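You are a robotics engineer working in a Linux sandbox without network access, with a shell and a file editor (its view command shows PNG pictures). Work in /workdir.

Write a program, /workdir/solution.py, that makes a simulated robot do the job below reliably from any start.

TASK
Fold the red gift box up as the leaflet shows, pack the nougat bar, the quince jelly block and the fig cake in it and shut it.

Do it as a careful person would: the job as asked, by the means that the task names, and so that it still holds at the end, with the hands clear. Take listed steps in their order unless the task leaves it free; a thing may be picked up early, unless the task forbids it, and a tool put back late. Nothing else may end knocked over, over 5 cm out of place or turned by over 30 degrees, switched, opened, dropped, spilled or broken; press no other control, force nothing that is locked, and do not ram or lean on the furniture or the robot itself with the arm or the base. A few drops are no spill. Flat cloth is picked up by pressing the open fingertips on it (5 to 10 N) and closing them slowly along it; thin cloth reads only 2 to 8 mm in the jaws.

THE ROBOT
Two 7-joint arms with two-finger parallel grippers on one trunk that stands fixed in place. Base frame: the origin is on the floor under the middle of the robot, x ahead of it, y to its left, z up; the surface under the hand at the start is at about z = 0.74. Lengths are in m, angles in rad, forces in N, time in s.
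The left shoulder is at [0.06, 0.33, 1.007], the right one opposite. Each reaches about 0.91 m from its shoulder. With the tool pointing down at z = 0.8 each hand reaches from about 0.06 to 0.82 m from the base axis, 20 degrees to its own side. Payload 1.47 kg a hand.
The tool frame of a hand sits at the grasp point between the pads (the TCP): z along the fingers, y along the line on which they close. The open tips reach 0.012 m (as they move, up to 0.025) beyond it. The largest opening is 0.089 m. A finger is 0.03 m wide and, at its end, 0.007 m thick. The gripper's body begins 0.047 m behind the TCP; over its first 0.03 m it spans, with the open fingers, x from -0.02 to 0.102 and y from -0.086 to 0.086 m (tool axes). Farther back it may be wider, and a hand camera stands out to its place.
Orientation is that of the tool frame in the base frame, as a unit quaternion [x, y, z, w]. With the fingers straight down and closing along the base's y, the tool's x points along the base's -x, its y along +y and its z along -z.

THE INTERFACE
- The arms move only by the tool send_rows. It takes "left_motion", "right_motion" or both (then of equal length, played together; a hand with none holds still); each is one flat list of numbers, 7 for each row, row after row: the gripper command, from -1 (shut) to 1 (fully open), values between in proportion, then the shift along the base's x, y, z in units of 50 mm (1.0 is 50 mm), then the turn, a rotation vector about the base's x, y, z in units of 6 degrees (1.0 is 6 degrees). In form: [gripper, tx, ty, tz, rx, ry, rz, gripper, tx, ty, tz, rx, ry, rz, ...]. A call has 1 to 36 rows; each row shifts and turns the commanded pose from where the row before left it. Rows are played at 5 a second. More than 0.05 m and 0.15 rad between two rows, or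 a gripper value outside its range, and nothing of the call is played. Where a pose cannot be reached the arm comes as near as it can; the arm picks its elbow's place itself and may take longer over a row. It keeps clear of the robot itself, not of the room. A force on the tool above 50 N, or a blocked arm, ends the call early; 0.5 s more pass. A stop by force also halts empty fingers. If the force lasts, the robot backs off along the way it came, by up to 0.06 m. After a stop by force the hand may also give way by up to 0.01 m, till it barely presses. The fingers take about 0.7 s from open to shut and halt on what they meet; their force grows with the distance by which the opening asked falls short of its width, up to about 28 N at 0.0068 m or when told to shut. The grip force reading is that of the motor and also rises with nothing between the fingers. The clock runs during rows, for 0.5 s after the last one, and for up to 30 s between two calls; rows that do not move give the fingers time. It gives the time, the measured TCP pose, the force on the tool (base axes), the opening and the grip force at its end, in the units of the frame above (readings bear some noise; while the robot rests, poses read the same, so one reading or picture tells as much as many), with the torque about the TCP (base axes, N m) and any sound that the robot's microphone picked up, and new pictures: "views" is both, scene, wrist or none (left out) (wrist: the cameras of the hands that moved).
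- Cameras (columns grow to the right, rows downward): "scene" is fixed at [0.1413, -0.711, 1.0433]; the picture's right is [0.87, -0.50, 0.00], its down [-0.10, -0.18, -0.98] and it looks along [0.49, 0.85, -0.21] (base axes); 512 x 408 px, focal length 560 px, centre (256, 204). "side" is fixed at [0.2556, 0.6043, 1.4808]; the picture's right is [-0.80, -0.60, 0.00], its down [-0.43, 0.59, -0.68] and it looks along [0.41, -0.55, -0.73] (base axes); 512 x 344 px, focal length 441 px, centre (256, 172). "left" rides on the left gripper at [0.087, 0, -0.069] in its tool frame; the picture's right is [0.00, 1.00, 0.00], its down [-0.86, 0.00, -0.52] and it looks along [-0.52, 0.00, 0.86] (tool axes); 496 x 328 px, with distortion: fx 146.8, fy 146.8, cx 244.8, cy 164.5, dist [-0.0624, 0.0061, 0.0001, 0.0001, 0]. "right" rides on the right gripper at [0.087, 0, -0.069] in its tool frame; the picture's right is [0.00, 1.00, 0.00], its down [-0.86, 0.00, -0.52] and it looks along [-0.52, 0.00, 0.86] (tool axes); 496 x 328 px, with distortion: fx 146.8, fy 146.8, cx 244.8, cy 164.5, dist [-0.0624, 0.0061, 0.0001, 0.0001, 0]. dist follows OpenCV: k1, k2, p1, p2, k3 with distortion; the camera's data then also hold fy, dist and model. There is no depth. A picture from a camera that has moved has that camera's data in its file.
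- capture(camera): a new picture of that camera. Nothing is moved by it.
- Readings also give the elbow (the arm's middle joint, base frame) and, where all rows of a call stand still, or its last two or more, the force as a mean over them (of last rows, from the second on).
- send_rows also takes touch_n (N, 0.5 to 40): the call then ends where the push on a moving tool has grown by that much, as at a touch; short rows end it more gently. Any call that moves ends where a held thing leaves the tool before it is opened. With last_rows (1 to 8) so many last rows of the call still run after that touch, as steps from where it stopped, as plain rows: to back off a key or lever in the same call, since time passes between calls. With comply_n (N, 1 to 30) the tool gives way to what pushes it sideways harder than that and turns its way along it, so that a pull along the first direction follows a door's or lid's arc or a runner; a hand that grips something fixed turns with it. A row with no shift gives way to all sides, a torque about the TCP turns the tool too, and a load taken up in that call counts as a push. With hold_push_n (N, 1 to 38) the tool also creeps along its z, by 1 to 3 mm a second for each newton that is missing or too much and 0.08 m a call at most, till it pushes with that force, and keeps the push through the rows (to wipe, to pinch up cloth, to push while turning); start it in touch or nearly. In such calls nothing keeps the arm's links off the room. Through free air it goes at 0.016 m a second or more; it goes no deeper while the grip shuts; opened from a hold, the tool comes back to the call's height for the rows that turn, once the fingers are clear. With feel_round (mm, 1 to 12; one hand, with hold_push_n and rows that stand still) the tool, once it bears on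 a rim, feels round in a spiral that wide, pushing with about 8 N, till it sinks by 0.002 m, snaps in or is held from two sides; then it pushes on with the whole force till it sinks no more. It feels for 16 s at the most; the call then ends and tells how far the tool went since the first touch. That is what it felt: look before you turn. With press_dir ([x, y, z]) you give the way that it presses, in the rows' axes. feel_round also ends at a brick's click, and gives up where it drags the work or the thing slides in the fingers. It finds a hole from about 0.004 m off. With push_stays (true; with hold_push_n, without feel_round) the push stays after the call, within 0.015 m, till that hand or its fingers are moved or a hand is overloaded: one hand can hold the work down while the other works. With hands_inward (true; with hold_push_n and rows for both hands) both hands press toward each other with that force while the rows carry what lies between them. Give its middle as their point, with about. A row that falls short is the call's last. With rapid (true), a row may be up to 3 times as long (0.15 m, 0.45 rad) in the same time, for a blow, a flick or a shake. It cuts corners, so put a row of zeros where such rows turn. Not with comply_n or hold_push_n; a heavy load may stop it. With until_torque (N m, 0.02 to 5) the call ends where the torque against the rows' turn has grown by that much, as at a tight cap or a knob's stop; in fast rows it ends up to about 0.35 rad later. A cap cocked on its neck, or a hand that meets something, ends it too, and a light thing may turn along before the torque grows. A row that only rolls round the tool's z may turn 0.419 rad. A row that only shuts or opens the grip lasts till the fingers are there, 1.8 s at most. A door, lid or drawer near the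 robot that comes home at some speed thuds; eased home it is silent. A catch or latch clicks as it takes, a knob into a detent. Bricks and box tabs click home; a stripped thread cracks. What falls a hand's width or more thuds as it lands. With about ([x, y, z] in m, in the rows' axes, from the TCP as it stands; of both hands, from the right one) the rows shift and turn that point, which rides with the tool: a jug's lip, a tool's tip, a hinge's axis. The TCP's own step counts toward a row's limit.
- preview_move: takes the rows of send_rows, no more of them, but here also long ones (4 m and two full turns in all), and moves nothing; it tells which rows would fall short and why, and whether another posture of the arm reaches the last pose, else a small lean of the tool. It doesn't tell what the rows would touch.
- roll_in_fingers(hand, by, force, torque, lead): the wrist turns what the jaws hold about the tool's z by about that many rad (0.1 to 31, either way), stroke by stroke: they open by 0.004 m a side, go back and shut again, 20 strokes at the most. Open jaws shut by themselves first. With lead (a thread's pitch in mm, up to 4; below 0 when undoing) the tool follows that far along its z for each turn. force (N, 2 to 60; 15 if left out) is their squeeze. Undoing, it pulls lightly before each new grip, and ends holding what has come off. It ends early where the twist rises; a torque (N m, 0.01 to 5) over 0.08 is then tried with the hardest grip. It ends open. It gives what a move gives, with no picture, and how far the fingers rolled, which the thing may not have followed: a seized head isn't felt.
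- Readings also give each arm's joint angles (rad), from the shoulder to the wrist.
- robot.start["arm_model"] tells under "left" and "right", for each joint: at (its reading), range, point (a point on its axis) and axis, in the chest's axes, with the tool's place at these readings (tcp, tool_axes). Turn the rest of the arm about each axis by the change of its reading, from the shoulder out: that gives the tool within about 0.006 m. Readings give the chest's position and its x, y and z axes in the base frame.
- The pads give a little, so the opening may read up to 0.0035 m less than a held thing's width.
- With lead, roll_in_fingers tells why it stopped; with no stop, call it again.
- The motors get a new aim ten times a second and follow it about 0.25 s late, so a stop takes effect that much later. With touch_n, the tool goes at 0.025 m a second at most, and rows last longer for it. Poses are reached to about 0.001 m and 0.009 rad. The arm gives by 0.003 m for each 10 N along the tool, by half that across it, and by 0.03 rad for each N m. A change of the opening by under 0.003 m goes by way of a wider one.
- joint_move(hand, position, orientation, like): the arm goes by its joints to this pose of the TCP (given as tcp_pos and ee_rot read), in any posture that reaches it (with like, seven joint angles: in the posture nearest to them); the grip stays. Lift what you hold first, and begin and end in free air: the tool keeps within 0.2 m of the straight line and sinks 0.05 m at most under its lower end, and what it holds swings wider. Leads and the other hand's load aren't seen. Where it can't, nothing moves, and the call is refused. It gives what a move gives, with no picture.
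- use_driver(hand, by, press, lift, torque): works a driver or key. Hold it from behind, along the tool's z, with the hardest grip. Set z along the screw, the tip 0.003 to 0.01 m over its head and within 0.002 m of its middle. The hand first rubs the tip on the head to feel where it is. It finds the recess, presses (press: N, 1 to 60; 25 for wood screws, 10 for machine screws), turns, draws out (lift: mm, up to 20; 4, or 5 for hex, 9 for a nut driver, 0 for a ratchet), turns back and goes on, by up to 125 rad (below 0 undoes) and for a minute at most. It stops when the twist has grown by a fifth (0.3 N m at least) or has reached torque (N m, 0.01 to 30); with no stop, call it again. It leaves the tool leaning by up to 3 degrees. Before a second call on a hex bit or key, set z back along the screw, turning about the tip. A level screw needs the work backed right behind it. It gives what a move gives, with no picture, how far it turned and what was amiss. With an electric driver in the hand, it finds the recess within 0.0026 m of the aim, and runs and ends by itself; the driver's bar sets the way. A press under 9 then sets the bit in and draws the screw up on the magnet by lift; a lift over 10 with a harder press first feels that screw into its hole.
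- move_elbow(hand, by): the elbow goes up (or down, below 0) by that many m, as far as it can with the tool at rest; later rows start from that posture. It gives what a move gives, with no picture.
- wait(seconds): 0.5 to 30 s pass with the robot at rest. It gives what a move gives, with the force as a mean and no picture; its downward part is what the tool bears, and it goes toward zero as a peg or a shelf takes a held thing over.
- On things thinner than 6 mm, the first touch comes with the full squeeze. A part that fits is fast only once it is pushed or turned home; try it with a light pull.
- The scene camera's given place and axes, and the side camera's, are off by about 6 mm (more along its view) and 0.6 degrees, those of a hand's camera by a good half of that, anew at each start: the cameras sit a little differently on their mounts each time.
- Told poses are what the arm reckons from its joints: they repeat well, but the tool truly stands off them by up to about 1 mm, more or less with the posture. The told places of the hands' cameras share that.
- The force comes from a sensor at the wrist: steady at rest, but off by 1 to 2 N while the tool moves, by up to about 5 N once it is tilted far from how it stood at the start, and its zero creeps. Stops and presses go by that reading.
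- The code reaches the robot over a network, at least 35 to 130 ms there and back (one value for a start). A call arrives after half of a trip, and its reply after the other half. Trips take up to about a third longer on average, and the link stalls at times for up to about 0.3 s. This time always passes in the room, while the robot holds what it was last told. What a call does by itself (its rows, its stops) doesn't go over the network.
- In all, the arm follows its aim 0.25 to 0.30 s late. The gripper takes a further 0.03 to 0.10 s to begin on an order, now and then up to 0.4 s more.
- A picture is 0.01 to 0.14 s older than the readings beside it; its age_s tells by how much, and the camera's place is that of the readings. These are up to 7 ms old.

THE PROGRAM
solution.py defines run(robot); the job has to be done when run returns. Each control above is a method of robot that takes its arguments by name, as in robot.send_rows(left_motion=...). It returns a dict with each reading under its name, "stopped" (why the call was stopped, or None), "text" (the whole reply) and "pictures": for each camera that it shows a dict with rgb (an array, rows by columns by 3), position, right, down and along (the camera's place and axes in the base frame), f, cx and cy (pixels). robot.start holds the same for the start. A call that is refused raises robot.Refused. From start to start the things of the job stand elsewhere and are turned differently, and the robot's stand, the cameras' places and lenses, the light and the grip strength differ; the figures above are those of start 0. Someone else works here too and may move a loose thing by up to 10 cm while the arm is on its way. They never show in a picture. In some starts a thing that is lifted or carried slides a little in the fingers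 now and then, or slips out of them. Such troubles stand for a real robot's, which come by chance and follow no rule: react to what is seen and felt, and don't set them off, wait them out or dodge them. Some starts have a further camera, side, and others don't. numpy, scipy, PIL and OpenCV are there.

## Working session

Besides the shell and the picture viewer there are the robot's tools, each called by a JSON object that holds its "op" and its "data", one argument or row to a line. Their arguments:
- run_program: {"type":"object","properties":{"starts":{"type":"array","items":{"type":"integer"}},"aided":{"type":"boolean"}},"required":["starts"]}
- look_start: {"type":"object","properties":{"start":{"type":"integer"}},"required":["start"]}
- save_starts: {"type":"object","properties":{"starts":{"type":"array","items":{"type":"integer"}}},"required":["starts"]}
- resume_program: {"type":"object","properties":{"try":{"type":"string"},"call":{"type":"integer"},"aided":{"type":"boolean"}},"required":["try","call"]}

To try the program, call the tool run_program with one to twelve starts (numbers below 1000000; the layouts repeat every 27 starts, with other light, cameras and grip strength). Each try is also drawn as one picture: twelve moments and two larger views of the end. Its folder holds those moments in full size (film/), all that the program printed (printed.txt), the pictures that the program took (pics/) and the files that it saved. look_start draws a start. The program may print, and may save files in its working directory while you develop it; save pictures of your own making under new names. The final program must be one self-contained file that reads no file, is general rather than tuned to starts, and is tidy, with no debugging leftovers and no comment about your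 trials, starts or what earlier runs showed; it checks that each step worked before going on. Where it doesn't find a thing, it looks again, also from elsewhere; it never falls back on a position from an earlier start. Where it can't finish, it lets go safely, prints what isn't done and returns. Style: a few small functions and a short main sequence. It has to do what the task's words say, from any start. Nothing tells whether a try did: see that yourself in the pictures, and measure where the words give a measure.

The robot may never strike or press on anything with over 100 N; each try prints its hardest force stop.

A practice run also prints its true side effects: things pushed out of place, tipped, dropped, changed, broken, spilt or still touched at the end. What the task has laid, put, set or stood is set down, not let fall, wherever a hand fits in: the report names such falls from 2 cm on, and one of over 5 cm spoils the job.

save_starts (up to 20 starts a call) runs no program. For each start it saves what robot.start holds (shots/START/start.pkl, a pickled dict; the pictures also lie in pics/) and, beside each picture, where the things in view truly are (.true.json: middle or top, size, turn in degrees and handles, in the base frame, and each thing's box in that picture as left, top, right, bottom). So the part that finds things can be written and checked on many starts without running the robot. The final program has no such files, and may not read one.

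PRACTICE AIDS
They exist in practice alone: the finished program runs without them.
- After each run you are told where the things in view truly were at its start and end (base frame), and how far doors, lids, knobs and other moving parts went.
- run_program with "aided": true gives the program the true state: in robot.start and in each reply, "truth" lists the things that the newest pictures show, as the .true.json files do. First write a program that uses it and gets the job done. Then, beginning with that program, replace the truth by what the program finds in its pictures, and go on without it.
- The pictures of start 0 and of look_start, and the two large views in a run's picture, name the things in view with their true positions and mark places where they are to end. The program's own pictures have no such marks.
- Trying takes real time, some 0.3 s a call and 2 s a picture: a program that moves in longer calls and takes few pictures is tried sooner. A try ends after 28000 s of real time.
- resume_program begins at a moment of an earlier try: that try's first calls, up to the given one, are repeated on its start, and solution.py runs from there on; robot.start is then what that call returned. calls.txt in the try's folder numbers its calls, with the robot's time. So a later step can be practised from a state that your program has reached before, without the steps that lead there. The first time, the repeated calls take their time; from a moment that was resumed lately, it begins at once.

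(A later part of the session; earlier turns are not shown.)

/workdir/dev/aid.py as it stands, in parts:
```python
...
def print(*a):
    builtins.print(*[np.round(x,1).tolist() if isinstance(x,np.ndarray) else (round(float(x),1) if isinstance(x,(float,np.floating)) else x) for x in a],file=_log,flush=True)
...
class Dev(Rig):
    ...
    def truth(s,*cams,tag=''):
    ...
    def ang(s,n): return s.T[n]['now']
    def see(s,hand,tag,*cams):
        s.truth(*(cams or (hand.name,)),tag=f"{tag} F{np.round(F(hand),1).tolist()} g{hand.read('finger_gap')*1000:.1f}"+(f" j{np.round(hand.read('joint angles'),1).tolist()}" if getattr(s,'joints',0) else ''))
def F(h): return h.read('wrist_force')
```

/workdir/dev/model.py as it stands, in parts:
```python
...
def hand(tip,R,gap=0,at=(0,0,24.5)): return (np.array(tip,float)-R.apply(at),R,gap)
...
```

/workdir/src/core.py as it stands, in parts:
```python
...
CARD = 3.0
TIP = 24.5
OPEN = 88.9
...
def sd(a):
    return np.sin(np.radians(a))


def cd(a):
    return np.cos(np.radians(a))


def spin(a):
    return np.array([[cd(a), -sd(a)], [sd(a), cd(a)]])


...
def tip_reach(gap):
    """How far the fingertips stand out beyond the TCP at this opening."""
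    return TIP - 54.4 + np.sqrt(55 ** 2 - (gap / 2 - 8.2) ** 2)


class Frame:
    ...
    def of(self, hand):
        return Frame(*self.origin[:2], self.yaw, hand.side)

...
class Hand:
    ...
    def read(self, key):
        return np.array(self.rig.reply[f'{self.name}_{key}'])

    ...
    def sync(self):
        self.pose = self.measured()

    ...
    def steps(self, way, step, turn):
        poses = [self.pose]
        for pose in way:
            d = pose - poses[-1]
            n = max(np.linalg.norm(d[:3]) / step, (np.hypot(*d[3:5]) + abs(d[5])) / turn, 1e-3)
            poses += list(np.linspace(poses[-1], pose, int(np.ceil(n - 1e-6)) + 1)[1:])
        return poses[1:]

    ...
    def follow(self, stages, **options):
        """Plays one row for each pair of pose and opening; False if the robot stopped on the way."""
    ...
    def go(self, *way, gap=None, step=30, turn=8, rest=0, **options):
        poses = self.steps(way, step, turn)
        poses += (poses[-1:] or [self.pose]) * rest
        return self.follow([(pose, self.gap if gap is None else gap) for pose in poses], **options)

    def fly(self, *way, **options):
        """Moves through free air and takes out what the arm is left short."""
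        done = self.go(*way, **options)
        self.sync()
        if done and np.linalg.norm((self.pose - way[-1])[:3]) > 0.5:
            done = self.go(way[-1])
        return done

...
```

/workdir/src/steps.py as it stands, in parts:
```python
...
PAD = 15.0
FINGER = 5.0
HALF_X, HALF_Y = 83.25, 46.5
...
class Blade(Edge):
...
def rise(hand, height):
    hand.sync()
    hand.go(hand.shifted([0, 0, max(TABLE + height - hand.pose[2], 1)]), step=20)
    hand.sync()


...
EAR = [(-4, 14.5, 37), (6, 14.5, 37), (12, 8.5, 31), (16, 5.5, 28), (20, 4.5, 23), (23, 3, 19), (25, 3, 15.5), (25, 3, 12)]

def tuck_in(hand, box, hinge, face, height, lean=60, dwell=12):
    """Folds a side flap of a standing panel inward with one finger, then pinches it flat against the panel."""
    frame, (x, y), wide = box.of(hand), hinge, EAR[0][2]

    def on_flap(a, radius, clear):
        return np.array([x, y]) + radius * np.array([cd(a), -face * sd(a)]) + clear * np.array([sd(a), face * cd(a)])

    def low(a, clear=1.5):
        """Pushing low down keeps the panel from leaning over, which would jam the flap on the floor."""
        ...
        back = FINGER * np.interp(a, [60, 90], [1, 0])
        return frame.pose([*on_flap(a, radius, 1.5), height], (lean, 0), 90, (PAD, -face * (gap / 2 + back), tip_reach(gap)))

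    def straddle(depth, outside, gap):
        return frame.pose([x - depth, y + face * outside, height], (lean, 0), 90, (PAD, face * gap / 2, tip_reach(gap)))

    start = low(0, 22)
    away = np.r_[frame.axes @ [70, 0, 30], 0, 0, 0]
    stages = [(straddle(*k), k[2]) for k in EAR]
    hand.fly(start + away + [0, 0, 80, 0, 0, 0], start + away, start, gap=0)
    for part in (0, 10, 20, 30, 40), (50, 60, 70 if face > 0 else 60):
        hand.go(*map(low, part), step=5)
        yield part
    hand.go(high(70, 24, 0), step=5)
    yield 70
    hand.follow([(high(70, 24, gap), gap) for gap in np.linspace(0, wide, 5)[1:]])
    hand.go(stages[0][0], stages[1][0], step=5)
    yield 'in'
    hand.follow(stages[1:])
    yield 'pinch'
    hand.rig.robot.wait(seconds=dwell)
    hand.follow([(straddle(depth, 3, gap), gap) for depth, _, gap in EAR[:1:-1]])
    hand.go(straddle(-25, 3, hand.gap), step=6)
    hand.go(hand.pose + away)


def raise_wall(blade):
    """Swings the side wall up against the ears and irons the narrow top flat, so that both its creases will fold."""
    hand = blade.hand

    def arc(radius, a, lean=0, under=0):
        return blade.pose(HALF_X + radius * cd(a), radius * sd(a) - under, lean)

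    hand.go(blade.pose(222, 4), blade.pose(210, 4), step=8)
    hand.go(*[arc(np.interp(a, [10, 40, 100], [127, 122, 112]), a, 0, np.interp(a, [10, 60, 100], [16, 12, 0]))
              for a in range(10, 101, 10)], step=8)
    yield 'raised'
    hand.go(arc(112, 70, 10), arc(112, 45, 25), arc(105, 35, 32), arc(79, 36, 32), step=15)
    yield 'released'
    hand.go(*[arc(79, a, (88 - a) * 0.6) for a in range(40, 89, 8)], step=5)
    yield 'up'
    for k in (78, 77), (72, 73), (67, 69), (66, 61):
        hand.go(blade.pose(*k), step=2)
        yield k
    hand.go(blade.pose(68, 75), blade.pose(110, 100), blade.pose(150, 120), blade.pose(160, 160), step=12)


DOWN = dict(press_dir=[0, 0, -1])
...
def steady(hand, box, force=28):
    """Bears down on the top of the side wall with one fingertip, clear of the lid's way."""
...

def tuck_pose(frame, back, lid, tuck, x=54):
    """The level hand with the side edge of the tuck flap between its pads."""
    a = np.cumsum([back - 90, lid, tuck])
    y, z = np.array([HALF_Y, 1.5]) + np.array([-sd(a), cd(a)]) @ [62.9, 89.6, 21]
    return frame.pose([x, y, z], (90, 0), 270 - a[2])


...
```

```bash
cd /workdir; cat dev/aid.py; cat solution.py; cat tools/last.sh; cat tools/pics.py; cat tools/cam.py; cat dev/model.py; ls dev tools runs 2>/dev/null | head -100
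```

```text
# development helpers: truth in place of vision, logging
import sys; sys.path.insert(0,'/workdir/src')
import builtins, core, pickle, os
from core import *
_log=open('log.txt','w')
def print(*a):
    builtins.print(*[np.round(x,1).tolist() if isinstance(x,np.ndarray) else (round(float(x),1) if isinstance(x,(float,np.floating)) else x) for x in a],file=_log,flush=True)
SHORT={'front wall':'front','back wall':'back','lid':'lid','tuck flap':'tuck'}
for S in('left','right'):
    for k,v in {'front ear':'fe','back ear':'be','lid wing':'wing','outer wall':'out','wall top':'top','inner wall':'in'}.items(): SHORT[f'{S} {k}']=S[0]+v
class Dev(Rig):
    def __init__(s,robot):
        super().__init__(robot); s.T={}; s.n=0; s.note(robot.start)
    def note(s,r):
        for t in r.get('truth') or []:
            n=t['name'].replace('red gift box ',''); s.T[SHORT.get(n,n)]=t; s.fresh=getattr(s,'fresh',set())|{SHORT.get(n,n)}
    def send(s,motions,**o):
        ok=super().send(motions,**o); s.n+=1; s.note(s.reply)
        st=s.reply['stopped']
        if st and 'as much as was asked' not in st: print('  STOP',s.n,st[:100],F(s.left),F(s.right))
        extra=[l for l in s.reply['text'].split('\n') if any(w in l for w in('short','sound','click','thud','heard','crack','reach'))]
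        if s.reply.get('heard'): print('  HEARD',s.n,s.reply['heard'])
        if extra: print('  NOTE',s.n,[l[:200] for l in extra])
        return ok
    def picture(s,c):
        r=s.robot.capture(camera=c); s.n+=1; s.note(r); return r['pictures'][c]
    def truth(s,*cams,tag=''):
        s.fresh=set()
        for c in cams or ('scene',): s.picture(c)
        t=s.T['red gift box']; yaw=t['yaw']
        for n in('lout','rout','front','back'):
            if n in s.fresh and False: pass
        s.box=Frame(t['centre'][0]*1000,t['centre'][1]*1000,yaw)
        cur={n:round(v['now'],getattr(s,'digits',None)) for n,v in sorted(s.T.items()) if 'now' in v}; cur['box']=(*[round(c*1000) for c in t['centre']],round(yaw),round(t['tilt']))
        old=getattr(s,'shown',{}); s.shown=cur
        print(f"   [{s.n}] {tag}",' '.join(f"{n}={v}" for n,v in cur.items() if v!=old.get(n,0)))
        return s.box
    def ang(s,n): return s.T[n]['now']
    def see(s,hand,tag,*cams):
        s.truth(*(cams or (hand.name,)),tag=f"{tag} F{np.round(F(hand),1).tolist()} g{hand.read('finger_gap')*1000:.1f}"+(f" j{np.round(hand.read('joint angles'),1).tolist()}" if getattr(s,'joints',0) else ''))
def F(h): return h.read('wrist_force')
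import sys; sys.path.insert(0,'/workdir/dev')
from aid import *
from steps import *
def run(robot):
    r=Dev(robot); L=r.left; R=r.right; r.joints=1
    L.pose[5]=276; L.sync(); R.pose[5]=186; R.sync()
    box=r.truth('scene','side','left','right'); f=box.of(L)
    L.go(f.pose([200,20,200],(30,0),250))
    for tag in shut(L,box,r.ang('back'),r.ang('lid'),r.ang('tuck')): r.see(L,tag,'scene','side')
    L.go(f.pose([160,-20,170],(40,0),90),f.pose([20,-25,140],(20,0),90),gap=0)
    for z in(100,85,72,66,63):
        L.go(f.pose([20,-25,z],(20,0),90,(-PAD,0,TIP)),step=4); r.see(L,z,'scene','side')
    rise(L,170); r.truth('scene','side','left'); rise(R,170); robot.wait(seconds=20); r.truth('scene','side','left','right')
d=$(ls -d runs/*/ | sort | tail -1); echo $d; grep -v 'changed by as much' $d/log.txt | cut -c1-${1:-260}
import sys,glob,cv2,numpy as np
# usage: pics.py run scale cols name...
run=sorted(glob.glob('runs/*/'))[-1] if sys.argv[1]=='last' else glob.glob(f'runs/{sys.argv[1]}*/')[0]
sc=float(sys.argv[2]); cols=int(sys.argv[3]); fs=[]
for n in sys.argv[4:]:
    fs+=sorted(glob.glob(run+n+'*.png') if '/' in n else glob.glob(run+'pics/'+n+'*.png'))
ims=[]
for f in fs:
    im=cv2.imread(f); im=cv2.resize(im,None,fx=sc,fy=sc,interpolation=cv2.INTER_CUBIC if sc>1 else cv2.INTER_AREA)
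    cv2.putText(im,f.split('/')[-1][:-4],(3,14),0,0.5,(0,255,0),1); ims.append(im)
W=max(i.shape[1] for i in ims);H=max(i.shape[0] for i in ims)
M=np.zeros((H*((len(ims)+cols-1)//cols),W*cols,3),'u1')
for k,i in enumerate(ims): M[k//cols*H:k//cols*H+i.shape[0],k%cols*W:k%cols*W+i.shape[1]]=i
cv2.imwrite('view/a.png',M); print(M.shape,len(ims))
import json,numpy as np,cv2
def load(path):
    c=json.load(open(path+'.json')); c['rgb']=cv2.imread(path+'.png')[...,::-1].copy(); return c
def project(c,P):
    d=np.asarray(P,float)-np.array(c['position'])
    z=d@np.array(c['along']); x=d@np.array(c['right'])/z; y=d@np.array(c['down'])/z
    if c.get('dist') is not None:
        k1,k2,p1,p2,k3=c['dist']; r2=x*x+y*y; g=1+k1*r2+k2*r2*r2+k3*r2**3
        x,y=x*g+2*p1*x*y+p2*(r2+2*x*x),y*g+p1*(r2+2*y*y)+2*p2*x*y
    return np.stack([c['f']*x+c['cx'],c.get('fy',c['f'])*y+c['cy']],-1),z
def rect(c,cx,cy,yaw,z=0.743,x0=-.24,x1=.24,y0=-.14,y1=.28,s=2500):
    xs=np.arange(x0,x1,1/s); ys=np.arange(y1,y0,-1/s); X,Y=np.meshgrid(xs,ys)
    a=np.radians(yaw)
    P=np.stack([cx+X*np.cos(a)-Y*np.sin(a),cy+X*np.sin(a)+Y*np.cos(a),X*0+z],-1)
    uv,zz=project(c,P); uv[zz<0]=-10
    return cv2.remap(c['rgb'],uv[...,0].astype('f4'),uv[...,1].astype('f4'),cv2.INTER_CUBIC)
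import numpy as np, cv2
from scipy.spatial.transform import Rotation as Rot
from scipy.spatial import ConvexHull, cKDTree
def sd(a): return np.sin(np.radians(a))
def cd(a): return np.cos(np.radians(a))
def sym(h): return h+[(-x,y) for x,y in h[::-1]]
def mir(p,sx,sy=1): return [(sx*x,sy*y) for x,y in p]
EAR=[(80,49.5),(119,49.5),(122,53),(122,91),(97,106),(80,106.5)]
WING=[(72,112),(80,113),(97,120),(110,130),(126,149),(126,171.5),(72,192.5)]
# name: parent, hinge point, outward direction, outline
PANELS={'base':(None,None,None,sym([(83.25,-46.5),(83.25,46.5)])),
 'front':('base',(0,-46.5),(0,-1),sym([(80,-46.5),(80,-108.7)])),
 'back':('base',(0,46.5),(0,1),sym([(80,46.5),(80,109.4)])),
 'lid':('back',(0,109.4),(0,1),sym([(72,109.4),(72,199)])),
 'tuck':('lid',(0,199),(0,1),sym([(67.5,199),(67.5,237),(65,246),(58.5,252.5),(49.5,255)]))}
for s,n in ((1,'r'),(-1,'l')):
    PANELS[n+'fe']=('front',(80*s,0),(s,0),mir(EAR,s,-1))
    PANELS[n+'be']=('back',(80*s,0),(s,0),mir(EAR,s))
    PANELS[n+'wing']=('lid',(72*s,0),(s,0),mir(WING,s))
    PANELS[n+'out']=('base',(83.25*s,0),(s,0),mir([(83.25,-47),(146.3,-47),(146.3,47),(83.25,47)],s))
    PANELS[n+'top']=(n+'out',(146.3*s,0),(s,0),mir([(146.3,-43.5),(153.1,-43.5),(153.1,43.5),(146.3,43.5)],s))
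    PANELS[n+'in']=(n+'top',(153.1*s,0),(s,0),mir([(153.1,-43.3),(213,-40.5),(213,40.5),(153.1,43.3)],s))
def fk(ang):
    T={}
    for n,(par,h,d,_) in PANELS.items():
        if par is None: T[n]=(np.eye(3),np.zeros(3)); continue
        R=Rot.from_rotvec(np.array([d[1],-d[0],0.])*np.radians(ang.get(n,0))).as_matrix(); c=np.array([*h,1.5])
        Rp,tp=T[par]; T[n]=(Rp@R,Rp@(c-R@c)+tp)
    return T
def bx(x,y,z): return [(a,b,c) for a in x for b in y for c in z]
def pieces(gap=0):
    g=gap/2; a=np.arccos((g-8.2)/55); dz=55*np.sin(a)-54.4; out=[]
    for s in (1,-1):
        f=lambda P:[(x,s*(g+y),z+dz) for x,y,z in P]
        out.append(('pad',f(bx((-15,15),(0,6.5),(-18,24.5)))))
        out.append(('fback',f(bx((-11,11),(0,12),(-18,4)))))
        out.append(('froot',f([(x,y,z) for x in (-16,16) for y,z in [(0,-18),(16,-16),(34,-33),(33,-43),(5,-30)]])))
        m=(g+27+35)/2+22
        out.append(('knuckle',[(x,s*y,z) for x in (-8,8) for y,z in [(g+27,-30+dz),(g+36,-36+dz),(m+6,-55+dz/2),(m,-85),(35,-91)]]))
    out.append(('body',bx((-20,20),(-53,53),(-47,))+bx((-24,24),(-53,53),(-110,))+bx((-38,38),(-48,48),(-145,))))
    out.append(('bbox',bx((-47,-22),(-15,15),(-120,-82))))
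    out.append(('cam',bx((78,112),(-14,14),(-98,-64))))
    out.append(('strut',bx((22,30),(-5,5),(-130,-120))+bx((85,90),(-5,5),(-95,-85))))
    out.append(('wrist',[(42*cd(t),42*sd(t),z) for t in range(0,360,30) for z in (-145,-290)]))
    return [(n,np.array(p,float)) for n,p in out]
_c={}
def samples(gap):
    if gap not in _c:
        P=[];N=[]
        for n,p in pieces(gap):
            for t in ConvexHull(p).simplices:
                a,b,c=p[t]; k=int(max(np.linalg.norm(a-b),np.linalg.norm(a-c),np.linalg.norm(b-c))/(2 if n in('pad','fback') else 4))+1
                q=[a+(b-a)*i/k+(c-a)*j/k for i in range(k+1) for j in range(k+1-i)]; P+=q; N+=[n]*len(q)
        P,i=np.unique(np.round(P,0),axis=0,return_index=True); _c[gap]=(P,np.array(N)[i])
    return _c[gap]
def lean(az,tilt,cam):
    z=-np.array([sd(tilt)*cd(az),sd(tilt)*sd(az),cd(tilt)])
    R0=Rot.from_matrix([[cd(cam),sd(cam),0],[sd(cam),-cd(cam),0],[0,0,-1]])
    return Rot.from_rotvec(np.radians(tilt)*np.array([-sd(az),cd(az),0]))*R0
def hand(tip,R,gap=0,at=(0,0,24.5)): return (np.array(tip,float)-R.apply(at),R,gap)
def polydist(Q,poly):
    poly=np.array(poly,float); a=poly; e=np.roll(poly,-1,0)-a
    d=Q[:,None]-a; t=np.clip((d*e).sum(-1)/(e*e).sum(-1),0,1)
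    D=np.linalg.norm(d-t[...,None]*e,axis=-1).min(1)
    cr=e[:,0]*d[...,1]-e[:,1]*d[...,0]
    return np.where((cr>=0).all(1)|(cr<=0).all(1),0,D)
def clear(h,ang,lim=12):
    P,N=samples(h[2]); W=h[1].apply(P)+h[0]; out={}
    for n,(R,t) in fk(ang).items():
        Q=(W-t)@R; m=np.abs(Q[:,2]-1.5)<lim+2
        if m.any():
            D=np.hypot(polydist(Q[m,:2],PANELS[n][3]),np.maximum(np.abs(Q[m,2]-1.5)-1.5,0))
            for part in set(N[m][D<lim]): out[n+'/'+part]=round(D[N[m]==part].min())
    for part in set(N[W[:,2]<lim]): out['table/'+part]=round(W[N==part,2].min())
    return out
def between(a,b):
    A=a[1].apply(samples(a[2])[0])+a[0]; B=b[1].apply(samples(b[2])[0])+b[0]
    d,i=cKDTree(A).query(B); k=d.argmin(); return round(d[k]),str(samples(a[2])[1][i[k]]),str(samples(b[2])[1][k])
def sweep(name,states,lim=10):
    best={}; hh=(999,)
    for ang,hs in states:
        for i,h in enumerate(hs):
            for k,v in clear(h,ang,lim).items(): best[f'{i}:{k}']=min(v,best.get(f'{i}:{k}',99))
        if len(hs)==2: hh=min(hh,between(*hs))
    print(name,'| hands',hh,'|',' '.join(f'{k}={v}' for k,v in sorted(best.items()) if not k.endswith(('table/pad','base/pad'))))
dev:
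__pycache__
aid.py
arm.py
design1.py
lib.py
model.py
steps_041.py

runs:
003_start2
004_start2
005_start2
006_start2
007_start2
008_start2
009_start2
010_start19
011_start9
012_start9
013_start9
014_start9
015_start9
016_start9
017_start9
018_start9
019_start9
020_start9
021_start9
022_start9
023_start9
024_start9
025_start9
026_start9
027_start9
028_start9
029_start9
030_start9
031_start9
032_start9
033_start9
034_start9
035_start9
036_start9
037_start9
038_start9
039_start9
040_start9
041_start9
042_start9
043_start9

tools:
cam.py
geom.py
grip.py
last.sh
layout.py
mont.py
overview.py
pics.py
templ.py
```

```bash
cd /workdir; cat runs/042_start9/solution.py; cat runs/041_start9/solution.py; tail -12 runs/041_start9/log.txt | cut -c1-250; cat runs/043_start9/log.txt | cut -c1-250
```

```text
import sys; sys.path.insert(0,'/workdir/dev')
from aid import *
from steps import *
def wing(r,w,box):
    b,l=r.ang('back'),r.ang('lid'); y=46.5+62.9*cd(b)-50*sd(b+l-90)
    w.go(box.of(w).pose([200,-30,220],(20,0),90))
    for tag in tuck_in(w,box,(72,y-4),1,125): r.see(w,tag,w.name,'scene')
    return r.truth(w.name,'scene')
def run(robot):
    r=Dev(robot); L=r.left; R=r.right
    L.pose[5]=186; L.sync(); R.pose[5]=-84; R.sync()
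    box=r.truth('scene','side','left','right')
    print(steady(L,box),F(L)); box=r.truth('scene','side')
    box=wing(r,R,box)
    rise(L,150); L.go(box.of(L).pose([200,-60,200],(10,0),0))
    R.go(box.of(R).pose([200,-60,200],(10,0),0)); print(steady(R,box),F(R),R.read('joint angles')); box=r.truth('scene','side')
    box=wing(r,L,box)
import sys; sys.path.insert(0,'/workdir/dev')
from aid import *
from steps import *
def ears(r,w,box):
    w.go(box.of(w).pose([200,-30,200],(20,0),90))
    for face in(-1,1):
        for tag in tuck_in(w,box,(80,face*46.5),face,35): r.see(w,tag,w.name,'scene')
        box=r.truth(w.name,'scene')
    rise(w,150)
    return box
def side(r,w,box):
    b=Blade(w,box,OUT,-15)
    print(pry(b,215,66,52)); box=r.truth(w.name,'scene'); b=Blade(w,box,OUT,-15)
    for tag in raise_wall(b): r.see(w,tag)
    box=r.truth(w.name,'scene')
    for tag in roll_wall(w,box): r.see(w,tag,w.name,'scene')
    return r.truth(w.name,'scene','side')
def grab(r,h,box):
    h.go(box.of(h).pose([140,-60,200],(10,0),(h.side*(box.yaw+270-h.pose[5]))),box.of(h).pose([140,-60,200],(10,0),270))
    print(clamp(h,box),F(h),h.read('finger_gap')*1000,h.where(box.of(h))); return r.truth('scene','side')
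def drop(r,h,box):
    unclamp(h); h.go(box.of(h).pose([170,-60,200],(10,0),270)); return r.truth('scene','side')
def run(robot):
    r=Dev(robot); L=r.left; R=r.right
    L.pose[5]=450; L.sync(); R.pose[5]=186; R.sync()
    box=r.truth('scene','side')
    L.go(box.of(L).pose([170,40,260],(10,0),270)); rise(R,150)
    box=grab(r,R,box); box=ears(r,L,box); box=drop(r,R,box)
    box=grab(r,L,box); box=ears(r,R,box); box=side(r,R,box); box=drop(r,L,box)
    box=grab(r,R,box); box=side(r,L,box); box=drop(r,R,box)
    r.truth('left','right')
   [238] down F[0.1, 0.4, 8.2] g15.6 lbe=90 lfe=91 lin=96 ltop=75 box=(495, 83, 741, -84, 0)
  STOP 239 stopped in row 5 (left hand): the held thing left the tool; the commanded pose is now the measured o [0.3, 0.9, 1.1] [-0.4, -1.4, 16.0]
   [242] deep F[-2.0, 2.7, 7.0] g11.7 lbe=89 lfe=89 lin=109 ltop=70
   [245] pinched F[-1.2, 1.8, 5.7] g9.3 lin=110
   [249] pressed 0 [75.9  3.8 11.9] F[-6.4, 6.5, 21.5] g9.3 lbe=90 lfe=90
  HEARD 250 click
  NOTE 250 ['heard: click']
   [253] pressed 8 [75.2  3.5 10. ] F[-4.6, 4.9, 20.8] g9.6 lin=99 ltop=82
   [257] pressed 13 [73.4  3.3  9.5] F[-4.3, 4.8, 23.1] g13.2 lbe=91 lfe=91 lin=95 ltop=84 box=(496, 83, 741, -84, 0)
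   [262]  lbe=89 lfe=89 lin=94 ltop=86 box=(496, 83, 742, -84, 0)
   [267]  ltop=85 tuck=16 box=(494, 82, 741, -84, 0)
   [269]  
   [4]  back=91 front=86 lid=9 ltop=94 lwing=101 rbe=91 rfe=91 rin=85 rout=90 rtop=94 rwing=97 tuck=16 box=(500, 87, 741, -80, 0)
   [10] gripped F[0.7, -0.6, 0.4] g2.7 j[1.8, -1.0, -1.9, 2.4, 0.9, 0.8, 0.2] box=(500, 88, 741, -80, 0)
   [13] [86. 10. 60.] F[-2.3, 1.1, 2.0] g3.3 j[1.8, -1.2, -1.9, 2.4, 0.8, 0.7, -0.4] back=89 lid=7 tuck=60 box=(500, 88, 741, -81, 0)
   [16] [ 87.  18. 106.] F[-5.4, -6.3, -3.2] g3.9 j[1.7, -1.4, -1.9, 2.4, 0.5, 0.6, -1.1] lid=38 lin=86 lout=90 rtop=95 tuck=83 box=(513, 89, 745, -86, 2)
   [19] [ 87.  45. 106.] F[0.4, -6.1, -3.8] g3.9 j[1.6, -1.5, -1.9, 2.5, 0.3, 0.5, -1.6] lid=64 lwing=102 rfe=90 rin=84 box=(512, 94, 751, -85, 6)
   [22] [ 87.  56. 106.] F[-1.6, -0.7, 0.3] g4.5 j[1.6, -1.5, -2.0, 2.5, 0.2, 0.5, -1.7] rfe=89 rtop=96 rwing=99 tuck=84 box=(513, 95, 754, -85, 8)
   [25] [ 87.  64. 104.] F[-0.2, 7.7, 8.8] g5.1 j[1.6, -1.6, -2.0, 2.5, 0.2, 0.5, -1.8] front=87 lwing=101 rwing=97 box=(516, 94, 754, -86, 11)
  STOP 27 stopped in row 8 (left hand): the held thing left the tool; the commanded pose is now the measured o [0.5, -0.1, 0.0] [-0.1, 0.4, -0.8]
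   [30] left F[0.1, -0.6, 0.0] g8.7 j[1.4, -1.5, -2.0, 2.5, 0.1, 0.7, -1.9] lid=36 lwing=100 rtop=95 tuck=52 box=(583, 170, 793, -85, 66)
   [34] 100 F[-2.9, 5.1, 26.3] g6.0 j[2.2, -0.2, -1.8, 2.4, 0.2, 0.5, -1.1] back=91 lid=38 rin=85 rtop=94 rwing=96 tuck=46 box=(628, 73, 842, -15, 104)
   [37] 85 F[-4.0, 5.1, 38.3] g7.5 j[2.3, -0.2, -1.8, 2.4, 0.2, 0.5, -1.1] box=(629, 73, 841, -17, 103)
   [40] 72 F[2.4, 1.9, 31.7] g10.8 j[2.4, -0.2, -1.9, 2.4, 0.1, 0.4, -1.1] box=(628, 73, 842, -17, 104)
   [43] 66 F[2.8, 1.7, 31.4] g10.8 j[2.4, -0.3, -1.9, 2.4, 0.1, 0.4, -1.1] box=(628, 73, 842, -16, 104)
   [46] 63 F[2.9, 0.9, 31.7] g11.1 j[2.4, -0.3, -2.0, 2.4, 0.1, 0.4, -1.1] box=(627, 73, 844, -15, 104)
   [50]  lid=30 rin=86 tuck=47 box=(616, 60, 855, -82, 91)
   [55]  rfe=90 box=(617, 60, 855, -82, 91)
```

```bash
cd /workdir; python - <<'E'
s=open('src/steps.py').read()
i=s.index('def tuck_pose')
s=s[:i]+'''def lid_chain(back, lid, tuck):
    """Side view: the tuck flap's crease, and the directions in which lid and flap run."""
    a = np.cumsum([back - 90, lid, tuck])
    runs = np.c_[-sd(a), cd(a)]
    return np.array([HALF_Y, CARD / 2]) + [62.9, 89.6] @ runs[:2], runs[1], runs[2]


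def fold_tuck(hand, box, back, lid, tuck, most=125):
    """Takes the tuck flap by its side edge with a level hand and rolls it about its crease."""
    frame = box.of(hand)

    def pose(angle, x=54):
        corner, _, run = lid_chain(back, lid, angle)
        return frame.pose([x, *(corner + 31 * run)], (90, 0), 360 - back - lid - angle)

    hand.fly(pose(tuck, 150), pose(tuck), gap=36)
    hand.go(gap=0, rest=3)
    yield 'gripped'
    for a, b in (tuck, 70), (70, 100), (100, most):
        hand.go(*map(pose, np.linspace(a, b, 9)[1:]), turn=6)
        yield b
    hand.rig.robot.wait(seconds=15)
    hand.go(*map(pose, np.linspace(most, 76, 9)[1:]), turn=6)
    yield 'back'
    hand.go(gap=16, rest=2)
    hand.go(pose(76, 150), step=15)
    yield 'left'


CLOSING = [(30, 78, 40), (38, 98, 40), (48, 108, 40), (58, 109, 40), (68, 104, 36)]


def shut(hand, box, back, lid, tuck, wide=60):
    """One fingertip lowers the lid while the other keeps the tuck flap bent, until the flap is behind the front wall."""
    frame = box.of(hand)

    def astride(back, lid, tuck, reach):
        corner, up, run = lid_chain(back, lid, tuck)
        front = corner + reach * run + spin(-90) @ run * CARD / 2
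        corner = corner + spin(-90) @ up * CARD / 2 - front
        rear = corner - up * (corner @ up + np.sqrt(wide ** 2 - corner @ corner + (corner @ up) ** 2))
        return frame.pose([8, *(front + rear / 2)], (0, np.degrees(np.arctan2(-rear[1], rear[0]))), 270, (0, 0, tip_reach(wide)))

    def on_lid(angle, radius, lean=0, gap=wide):
        corner, up, _ = lid_chain(90, angle, 0)
        return frame.pose([8, *(corner - (89.6 - radius) * up + spin(-90) @ up * CARD / 2)], (0, lean), 270, (0, -gap / 2, tip_reach(gap)))

    first = astride(back, lid - 3, tuck - 12, 40)
    hand.fly(first + np.r_[frame.axes @ [0, 25, 60], 0, 0, 0], gap=OPEN)
    hand.go(first)
    yield 'there'
    hand.go(gap=wide, rest=2)
    yield 'astride'
    way = np.array([(back, lid - 3, tuck - 12, 40)] + [(91, *k) for k in CLOSING])
    for a, b in zip(way, way[1:]):
        hand.go(*[astride(*k) for k in np.linspace(a, b, 5)[1:]], step=6)
        yield b
    for k in (72, 52), (80, 62), (86, 68), (90, 70):
        hand.go(on_lid(*k), step=4)
        yield k
    hand.go(rest=5, hold_push_n=12, push_stays=True, **DOWN)
    yield 'pressed'
    hand.rig.robot.wait(seconds=15)
'''
s=s.replace("def tuck_in(hand, box, hinge, face, height, lean=60, dwell=12):","def tuck_in(hand, box, hinge, face, height, tight=12, lean=60, dwell=12):")
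s=s.replace("stages = [(straddle(*k), k[2]) for k in EAR]","pinch = [k for k in EAR if k[2] >= tight]\n    stages = [(straddle(*k), k[2]) for k in pinch]")
s=s.replace("for depth, _, gap in EAR[:1:-1]]","for depth, _, gap in pinch[:1:-1]]")
open('src/steps.py','w').write(s)
E
cat > solution.py <<'E'
import sys; sys.path.insert(0,'/workdir/dev')
from aid import *
from steps import *
def wing(r,w,box):
    b,l=r.ang('back'),r.ang('lid'); y=46.5+62.9*cd(b)-50*sd(b+l-90)
    w.go(box.of(w).pose([200,-30,220],(20,0),90))
    for tag in tuck_in(w,box,(72,y-4),1,125,15): r.see(w,tag,w.name,'scene')
    return r.truth(w.name,'scene')
def run(robot):
    r=Dev(robot); L=r.left; R=r.right
    L.pose[5]=186; L.sync(); R.pose[5]=-84; R.sync()
    box=r.truth('scene','side','left','right')
    print(steady(L,box),F(L)); box=r.truth('scene','side')
    R.go(box.of(R).pose([200,20,200],(30,0),250)); r.joints=1
    for tag in fold_tuck(R,box,r.ang('back'),r.ang('lid'),r.ang('tuck')): r.see(R,tag,'scene','side')
    box=r.truth('scene','side','right')
    R.go(box.of(R).pose([200,-10,200],(50,0),150))
    box=wing(r,R,box)
    rise(L,150); L.go(box.of(L).pose([200,-60,200],(10,0),0))
    R.go(box.of(R).pose([200,-60,200],(10,0),0)); print(steady(R,box),F(R),R.read('joint angles')); box=r.truth('scene','side')
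    box=wing(r,L,box)
E
```

```text
(no output)
```

{"op": "resume_program", "data": {
  "try": "041_start9",
  "call": 356,
  "aided": true
}}

```text
start 9: the program ran to its end; ended at 686 s after 96 calls; force stops 0; side effects: gift box right roll is still touched; picture: runs/044_start9/film.png
truly, at the start (base frame, m): red gift box middle [0.486, 0.082, 0.741], turned -84.0 degrees; nougat bar middle [0.393, -0.123, 0.748], turned 56.0 degrees; red gift box inside top [0.49, 0.082, 0.743], turned -84.0 degrees; quince jelly block middle [0.729, -0.168, 0.748], turned -45.0 degrees; fig cake middle [0.667, 0.328, 0.748], turned -143.0 degrees; cross head middle [0.525, 0.445, 0.753], turned 135.0 degrees; red gift box left inner wall middle [0.466, 0.265, 0.741], turned to -0.0 degrees (shut 90.0, open 0.0); red gift box left wall top middle [0.469, 0.231, 0.741], turned to -0.0 degrees (shut 90.0, open 0.0); red gift box left back ear middle [0.551, 0.19, 0.741], turned to 0.0 degrees (shut 90.0, open 0.0); red gift box left outer wall middle [0.473, 0.196, 0.741], turned to -0.0 degrees (shut 90.0, open 0.0); red gift box left lid wing middle [0.628, 0.193, 0.741], turned to 0.0 degrees (shut 90.0, open 0.0); cross head middle [0.605, 0.51, 0.753], turned 110.0 degrees; bell cover middle [0.695, 0.44, 0.752], turned 90.0 degrees; finial nut middle [0.5, 0.53, 0.756], turned 90.0 degrees; red gift box right front ear middle [0.421, -0.026, 0.741], turned to -0.0 degrees (shut 90.0, open 0.0); red gift box left front ear middle [0.399, 0.173, 0.741], turned to -0.0 degrees (shut 90.0, open 0.0)
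truly, at the end (base frame, m): red gift box middle [0.486, 0.084, 0.742], turned -87.0 degrees; nougat bar middle [0.393, -0.123, 0.748], turned 56.0 degrees; red gift box inside top [0.49, 0.084, 0.743], turned -87.0 degrees; quince jelly block middle [0.729, -0.168, 0.748], turned -45.0 degrees; fig cake middle [0.667, 0.328, 0.748], turned -143.0 degrees; red gift box right wall top middle [0.49, 0.005, 0.804], turned to 94.1 degrees (shut 90.0, open 0.0); red gift box right lid wing middle [0.518, -0.006, 0.846], turned to 30.0 degrees (shut 90.0, open 0.0); red gift box right outer wall middle [0.491, 0.001, 0.773], turned to 90.4 degrees (shut 90.0, open 0.0); red gift box right front ear middle [0.462, 0.003, 0.773], turned to 91.2 degrees (shut 90.0, open 0.0); red gift box right inner wall middle [0.49, 0.008, 0.773], turned to 85.2 degrees (shut 90.0, open 0.0); red gift box front wall middle [0.437, 0.081, 0.773], turned to 85.9 degrees (shut 90.0, open 0.0); red gift box lid middle [0.523, 0.086, 0.849], turned to 8.4 degrees (shut 90.0, open 0.0); red gift box back wall middle [0.531, 0.087, 0.773], turned to 91.2 degrees (shut 90.0, open 0.0); red gift box left lid wing middle [0.497, 0.155, 0.845], turned to 94.6 degrees (shut 90.0, open 0.0); red gift box tuck flap middle [0.488, 0.084, 0.897], turned to 72.6 degrees (shut 90.0, open 0.0); red gift box left wall top middle [0.481, 0.164, 0.804], turned to 94.4 degrees (shut 90.0, open 0.0)
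truly, parts that move: red gift box left inner wall turns from 90 (shut) to 0 (open) degrees: -0 at the start, -0 to 93.9 on the way, 84.9 at the end; red gift box left wall top turns from 90 (shut) to 0 (open) degrees: -0 at the start, -0 to 94.8 on the way, 94.4 at the end; red gift box left back ear turns from 90 (shut) to 0 (open) degrees: 0 at the start, 0 to 91.4 on the way, 90.9 at the end; red gift box left outer wall turns from 90 (shut) to 0 (open) degrees: -0 at the start, -0 to 90.5 on the way, 89.6 at the end; red gift box left lid wing turns from 90 (shut) to 0 (open) degrees: 0 at the start, 0 to 159.5 on the way, 94.6 at the end; red gift box right front ear turns from 90 (shut) to 0 (open) degrees: -0 at the start, -0 to 91.4 on the way, 91.2 at the end; red gift box left front ear turns from 90 (shut) to 0 (open) degrees: -0 at the start, -0 to 91.4 on the way, 89.8 at the end; red gift box lid turns from 90 (shut) to 0 (open) degrees: 7.1 at the start, 6 to 22.2 on the way, 8.4 at the end
```

```bash
cd /workdir; sh tools/last.sh; tail -2 $(ls -d runs/*/ | sort | tail -1)/calls.txt | cut -c1-200
```

```text
runs/044_start9/
   [4]  back=84 front=86 lbe=89 lfe=89 lid=7 lin=94 lout=90 ltop=85 rtop=94 tuck=16 box=(494, 82, 741, -84, 0)
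True [-6.2, 4.3, 27.0]
   [9]  lbe=91 lfe=91 lin=85 ltop=94
   [15] gripped F[0.3, -0.1, -0.5] g2.7 j[-2.3, -0.8, 2.4, 1.9, 2.0, 1.9, 0.4] box=(495, 82, 741, -84, 0)
   [18] 70 F[-0.9, -0.2, -0.2] g3.3 j[-2.2, -0.8, 2.3, 2.0, 2.0, 2.0, -0.6] lid=8 tuck=69
   [21] 100 F[-0.8, 0.4, -0.8] g3.3 j[-2.2, -0.9, 2.3, 2.0, 2.1, 2.0, -1.1] rbe=89 rwing=-4 tuck=99 box=(496, 82, 742, -84, 0)
   [24] 125 F[-0.8, 0.8, -0.4] g3.3 j[-2.2, -1.0, 2.3, 2.0, 2.1, 2.1, -1.6] lid=9 rwing=-15 tuck=123 box=(497, 82, 741, -84, 0)
   [27] back F[0.4, -0.7, -1.0] g3.3 j[-2.2, -0.8, 2.3, 2.0, 2.0, 2.0, -0.7] lid=6 rwing=-1 tuck=76 box=(497, 81, 742, -84, 0)
   [31] left F[0.4, 0.2, -1.0] g15.9 j[-2.4, -0.9, 2.2, 2.0, 1.9, 2.1, -0.8] back=86 tuck=74 box=(497, 81, 741, -84, 0)
   [34]  
   [41] (0, 10, 20, 30, 40) F[2.2, -1.5, -0.9] g0.0 j[-2.0, -0.8, 2.0, 2.0, 1.8, 1.6, -1.9] rfe=89 rin=86 rout=90 rtop=93 rwing=27 box=(497, 81, 742, -84, 1)
   [44] (50, 60, 70) F[1.9, -1.8, -0.6] g0.0 j[-1.5, -0.6, 1.9, 2.4, 2.2, 1.0, -1.8] rwing=63 box=(497, 81, 743, -84, 1)
   [47] 70 F[1.0, -0.9, -0.3] g0.0 j[-2.0, -0.8, 2.0, 2.0, 1.8, 1.7, -2.4] rwing=38 box=(497, 81, 741, -84, 0)
   [51] in F[1.4, -5.2, 0.9] g38.1 j[-2.0, -0.8, 2.1, 1.9, 1.8, 1.6, -2.3] lid=15 rwing=48 box=(497, 81, 744, -84, 2)
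   [54] pinch F[3.1, -2.7, 0.4] g16.5 j[-2.0, -0.8, 2.1, 1.9, 1.8, 1.6, -2.3] lid=18 rwing=32 tuck=73 box=(498, 81, 742, -84, 1)
   [59]  back=91 lid=10 rwing=30 box=(488, 77, 742, -91, 0)
True [-7.6, -8.5, 28.0] [2.5, -0.6, -2.0, 2.3, -0.1, 0.3, -2.6]
   [68]  lfe=90 rbe=91 rfe=91 box=(487, 80, 741, -90, 0)
   [74] (0, 10, 20, 30, 40) F[2.3, 1.1, -0.4] g0.0 j[1.7, -1.2, -1.8, 2.4, -0.1, 0.6, -1.1] lid=14 lwing=36 rtop=94 box=(485, 83, 742, -88, 0)
   [77] (50, 60, 70) F[1.7, 2.2, 0.4] g0.0 j[1.7, -1.0, -1.7, 2.8, -0.0, -0.3, -0.9] lid=12 lwing=72 box=(485, 83, 742, -87, 1)
   [80] 70 F[1.7, 0.9, -0.1] g0.0 j[1.7, -1.3, -1.8, 2.3, -0.3, 0.7, -1.5] lid=19 lwing=51 box=(484, 83, 742, -87, 0)
   [84] in F[0.1, 6.2, 2.7] g38.1 j[1.8, -1.3, -1.8, 2.3, -0.3, 0.7, -1.5] lid=13 lwing=100 rin=85 box=(484, 84, 744, -87, 2)
   [87] pinch F[2.0, 3.0, 0.5] g15.9 j[1.8, -1.3, -1.8, 2.3, -0.3, 0.6, -1.4] lid=10 lwing=159 box=(486, 83, 744, -88, 2)
  STOP 88 stopped in row 1 (left hand): the held thing left the tool; the commanded pose is now the measured o [2.0, 0.6, -1.1] [-3.0, -3.8, 26.5]
   [93]  lid=8 lwing=95 box=(486, 84, 742, -87, 0)
451 686.2 s capture
452 686.3 s capture
```

```bash
cd /workdir; ls runs/044_start9/pics | tr '\n' ' '
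```

```text
400_right.json 400_right.png 401_scene.json 401_scene.png 402_side.json 402_side.png 403_left.json 403_left.png 404_right.json 404_right.png 408_scene.json 408_scene.png 409_side.json 409_side.png 414_scene.json 414_scene.png 415_side.json 415_side.png 417_scene.json 417_scene.png 418_side.json 418_side.png 420_scene.json 420_scene.png 421_side.json 421_side.png 423_scene.json 423_scene.png 424_side.json 424_side.png 427_scene.json 427_scene.png 428_side.json 428_side.png 431_scene.json 431_scene.png 432_side.json 432_side.png 433_scene.json 433_scene.png 434_side.json 434_side.png 435_right.json 435_right.png 441_right.json 441_right.png 442_scene.json 442_scene.png 444_right.json 444_right.png 445_scene.json 445_scene.png 447_right.json 447_right.png 448_scene.json 448_scene.png 451_right.json 451_right.png 452_scene.json 452_scene.png 454_right.json 454_right.png 455_scene.json 455_scene.png 460_right.json 460_right.png 461_scene.json 461_scene.png 469_scene.json 469_scene.png 470_side.json 470_side.png 475_left.json 475_left.png 476_scene.json 476_scene.png 478_left.json 478_left.png 479_scene.json 479_scene.png 481_left.json 481_left.png 482_scene.json 482_scene.png 485_left.json 485_left.png 486_scene.json 486_scene.png 488_left.json 488_left.png 489_scene.json 489_scene.png 495_left.json 495_left.png 496_scene.json 496_scene.png 
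```

```bash
cd /workdir; python - <<'E'
import cv2,numpy as np
d='runs/044_start9/pics/'
a=[cv2.resize(cv2.imread(d+f'{n}_right.png')[60:328,100:400],None,fx=1.6,fy=1.6,interpolation=cv2.INTER_CUBIC) for n in(444,447,451)]
b=[cv2.resize(cv2.imread(d+f'{n}_scene.png')[120:330,180:400],(480,458),interpolation=cv2.INTER_CUBIC) for n in(445,448,452)]
cv2.imwrite('view/a.png',np.vstack([np.hstack(a),np.hstack(b)]))
E
```

```text
(no output)
```

View /workdir/view/a.png

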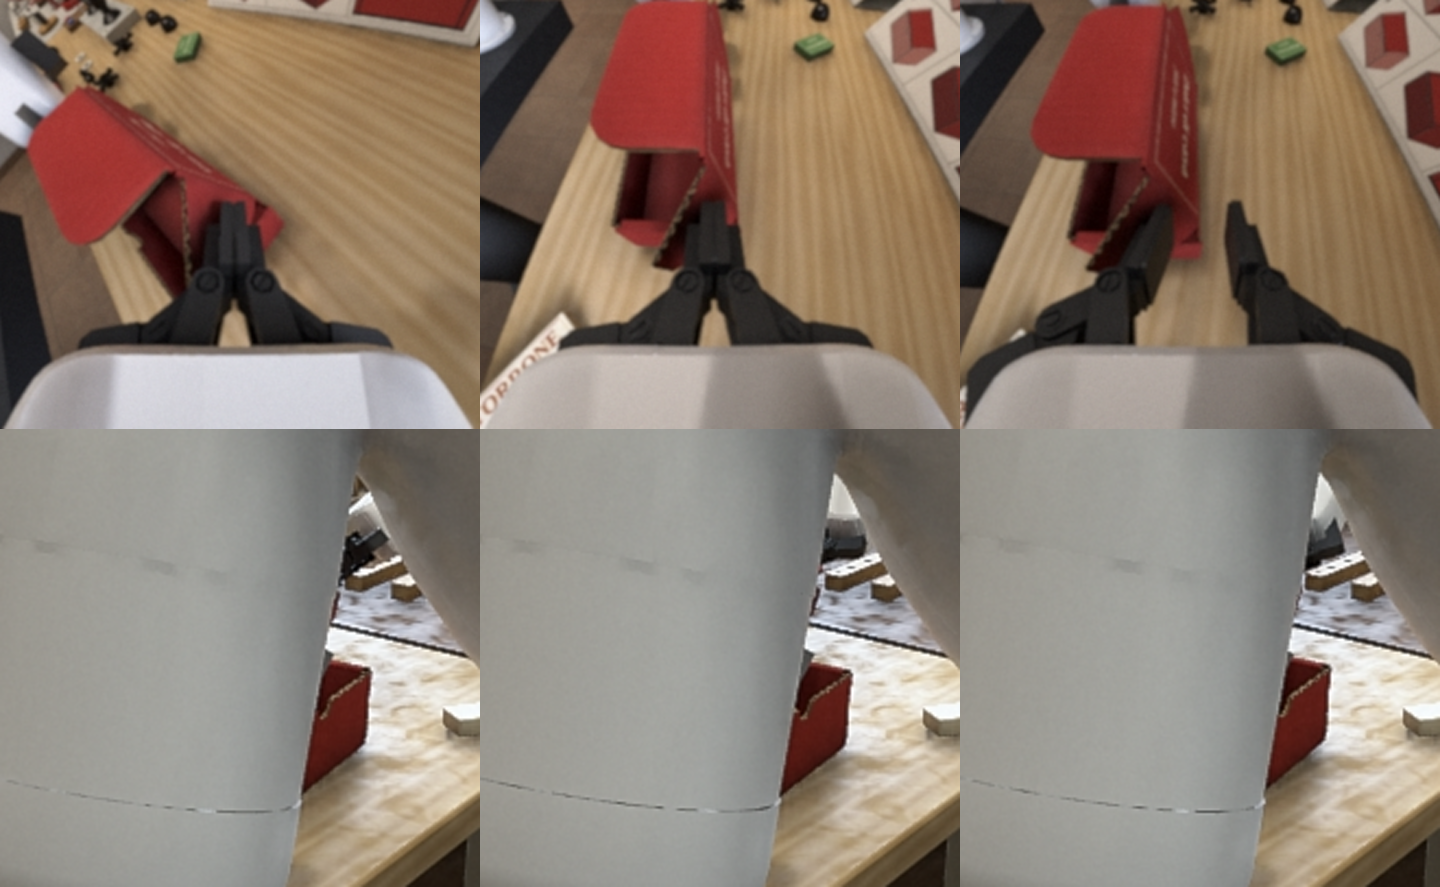

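```bash
cd /workdir; python - <<'E'
s=open('src/steps.py').read()
i=s.index('EAR = ['); j=s.index('def raise_wall')
s=s[:i]+'''PINCH = [(-4, 14.5, 37), (6, 14.5, 37), (12, 8.5, 31), (16, 5.5, 28), (20, 4.5, 23), (23, 3, 19), (25, 3, 15.5)]


class Flap:
    """A side flap of a standing panel; face is the way along y that the panel's outside looks."""
    lean = 60

    def __init__(self, hand, box, hinge, face, height):
        self.hand, self.frame, self.hinge, self.face, self.height = hand, box.of(hand), np.array(hinge), face, height
        self.away = np.r_[self.frame.axes @ [70, 0, 30], 0, 0, 0]

    def behind(self, a, radius, clear):
        return self.hinge + radius * np.array([cd(a), -self.face * sd(a)]) + clear * np.array([sd(a), self.face * cd(a)])

    def low(self, a, clear=1.5):
        """The lower corner of the shut fingers on the flap."""
        face, yaw = self.face, max(a - 35, 0) * (self.face > 0)
        return self.frame.pose([*self.behind(a, 34, clear), self.height - 24], spin(-yaw) @ (self.lean, 0),
                               90 + face * 25 + yaw, (-PAD, -face * FINGER, TIP))

    def high(self, a, radius, gap=0, clear=1.5):
        """The upper corner of the inner finger on the flap."""
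        at = PAD, -self.face * (gap / 2 + FINGER * np.interp(a, [60, 90], [1, 0])), tip_reach(gap)
        return self.frame.pose([*self.behind(a, radius, clear), self.height], (self.lean, 0), 90, at)

    def astride(self, depth, outside, gap):
        return self.frame.pose([*(self.hinge + [-depth, self.face * outside]), self.height], (self.lean, 0), 90,
                               (PAD, self.face * gap / 2, tip_reach(gap)))

    def approach(self, start):
        self.hand.fly(start + self.away + [0, 0, 80, 0, 0, 0], start + self.away, start, gap=0)

    def pinch(self, a, radius, tight):
        """Presses the half-folded flap nearly flat on its panel, so that it springs back to a right angle."""
        hand, stages = self.hand, [k for k in PINCH if k[2] >= tight + 3] + [(25, 3, tight)]
        hand.follow([(self.high(a, radius, gap), gap) for gap in np.linspace(0, PINCH[0][2], 5)[1:]])
        hand.go(self.astride(*stages[0]), self.astride(*stages[1]), step=5)
        yield 'in'
        hand.follow([(self.astride(*k), k[2]) for k in stages[1:]])
        yield 'pinch'
        hand.rig.robot.wait(seconds=12)
        hand.follow([(self.astride(depth, 3, gap), gap) for depth, _, gap in stages[:1:-1]])
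        hand.go(self.astride(-25, 3, hand.gap), step=6)
        hand.go(hand.pose + self.away)


def fold_ear(hand, box, face):
    """Pushing low down keeps the wall from leaning over, which would jam the ear on the floor."""
    ear = Flap(hand, box, (80, face * HALF_Y), face, 35)
    ear.approach(ear.low(0, 22))
    hand.go(*map(ear.low, range(0, 71 if face > 0 else 61, 10)), ear.high(70, 24), step=5)
    yield 70
    yield from ear.pinch(70, 24, 12)


def fold_wing(hand, box, lid):
    wing = Flap(hand, box, (72, 44.5 - 38 * sd(lid + 2)), 1, 102)
    wing.approach(wing.high(0, 42, 0, 26))
    for part in (0, 10, 20, 30, 40), (50, 60, 70, 80):
        hand.go(*[wing.high(a, 42 - a / 16) for a in part], step=5)
        yield part
    yield from wing.pinch(80, 37, 17.5)


'''+s[j:]
open('src/steps.py','w').write(s)
E
grep -n "capture" runs/044_start9/calls.txt | sed -n '/^3[5-9]/p' | tr '\n' ';' | cut -c1-900; sed -n 384,392p runs/044_start9/calls.txt | cut -c1-150
cat > solution.py <<'E'
import sys; sys.path.insert(0,'/workdir/dev')
from aid import *
from steps import *
def wing(r,w,box):
    w.go(box.of(w).pose([200,-30,220],(20,0),90))
    for tag in fold_wing(w,box,r.ang('lid')): r.see(w,tag,w.name,'side')
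    return r.truth(w.name,'scene','side')
def run(robot):
    r=Dev(robot); L=r.left; R=r.right; r.joints=1
    L.pose[5]=186; L.sync(); R.pose[5]=0; R.sync(); print(R.pose)
    box=r.truth('scene','side','left','right')
    R.go(box.of(R).pose([200,-10,200],(50,0),150))
    box=wing(r,R,box)
    rise(L,150); L.go(box.of(L).pose([200,-60,200],(10,0),0))
    R.go(box.of(R).pose([200,-60,200],(10,0),0)); print(steady(R,box),F(R),R.read('joint angles')); box=r.truth('scene','side')
    box=wing(r,L,box)
    L.go(box.of(L).pose([170,20,260],(10,0),270)); box=r.truth('scene','side','left')
    for tag in shut(L,box,r.ang('back'),r.ang('lid'),r.ang('tuck')): r.see(L,tag,'left','side')
    rise(L,170); r.truth('scene','side','left'); rise(R,170); robot.wait(seconds=20); r.truth('scene','side','left','right')
E
```

```text
35:35 54.7 s capture;36:36 54.7 s capture;37:37 54.8 s capture;38:38 54.8 s capture;353:353 543.5 s capture;354:354 543.5 s capture;355:355 543.5 s capture;356:356 543.6 s capture;357:357 543.6 s capture;358:358 543.7 s capture;359:359 543.8 s capture;360:360 543.8 s capture;364:364 549.6 s capture;365:365 549.7 s capture;370:370 556.8 s capture;371:371 556.8 s capture;373:373 560.6 s capture;374:374 560.7 s capture;376:376 562.9 s capture;377:377 563.0 s capture;379:379 565.2 s capture;380:380 565.2 s capture;383:383 584.6 s capture;384:384 584.6 s capture;387:387 587.9 s capture;388:388 587.9 s capture;389:389 588.0 s capture;390:390 588.0 s capture;391:391 588.0 s capture;397:397 602.2 s capture;398:398 602.2 s capture;
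384 584.6 s capture
385 585.8 s send_rows
386 587.8 s send_rows
387 587.9 s capture
388 587.9 s capture
389 588.0 s capture
390 588.0 s capture
391 588.0 s capture
392 591.6 s send_rows
```

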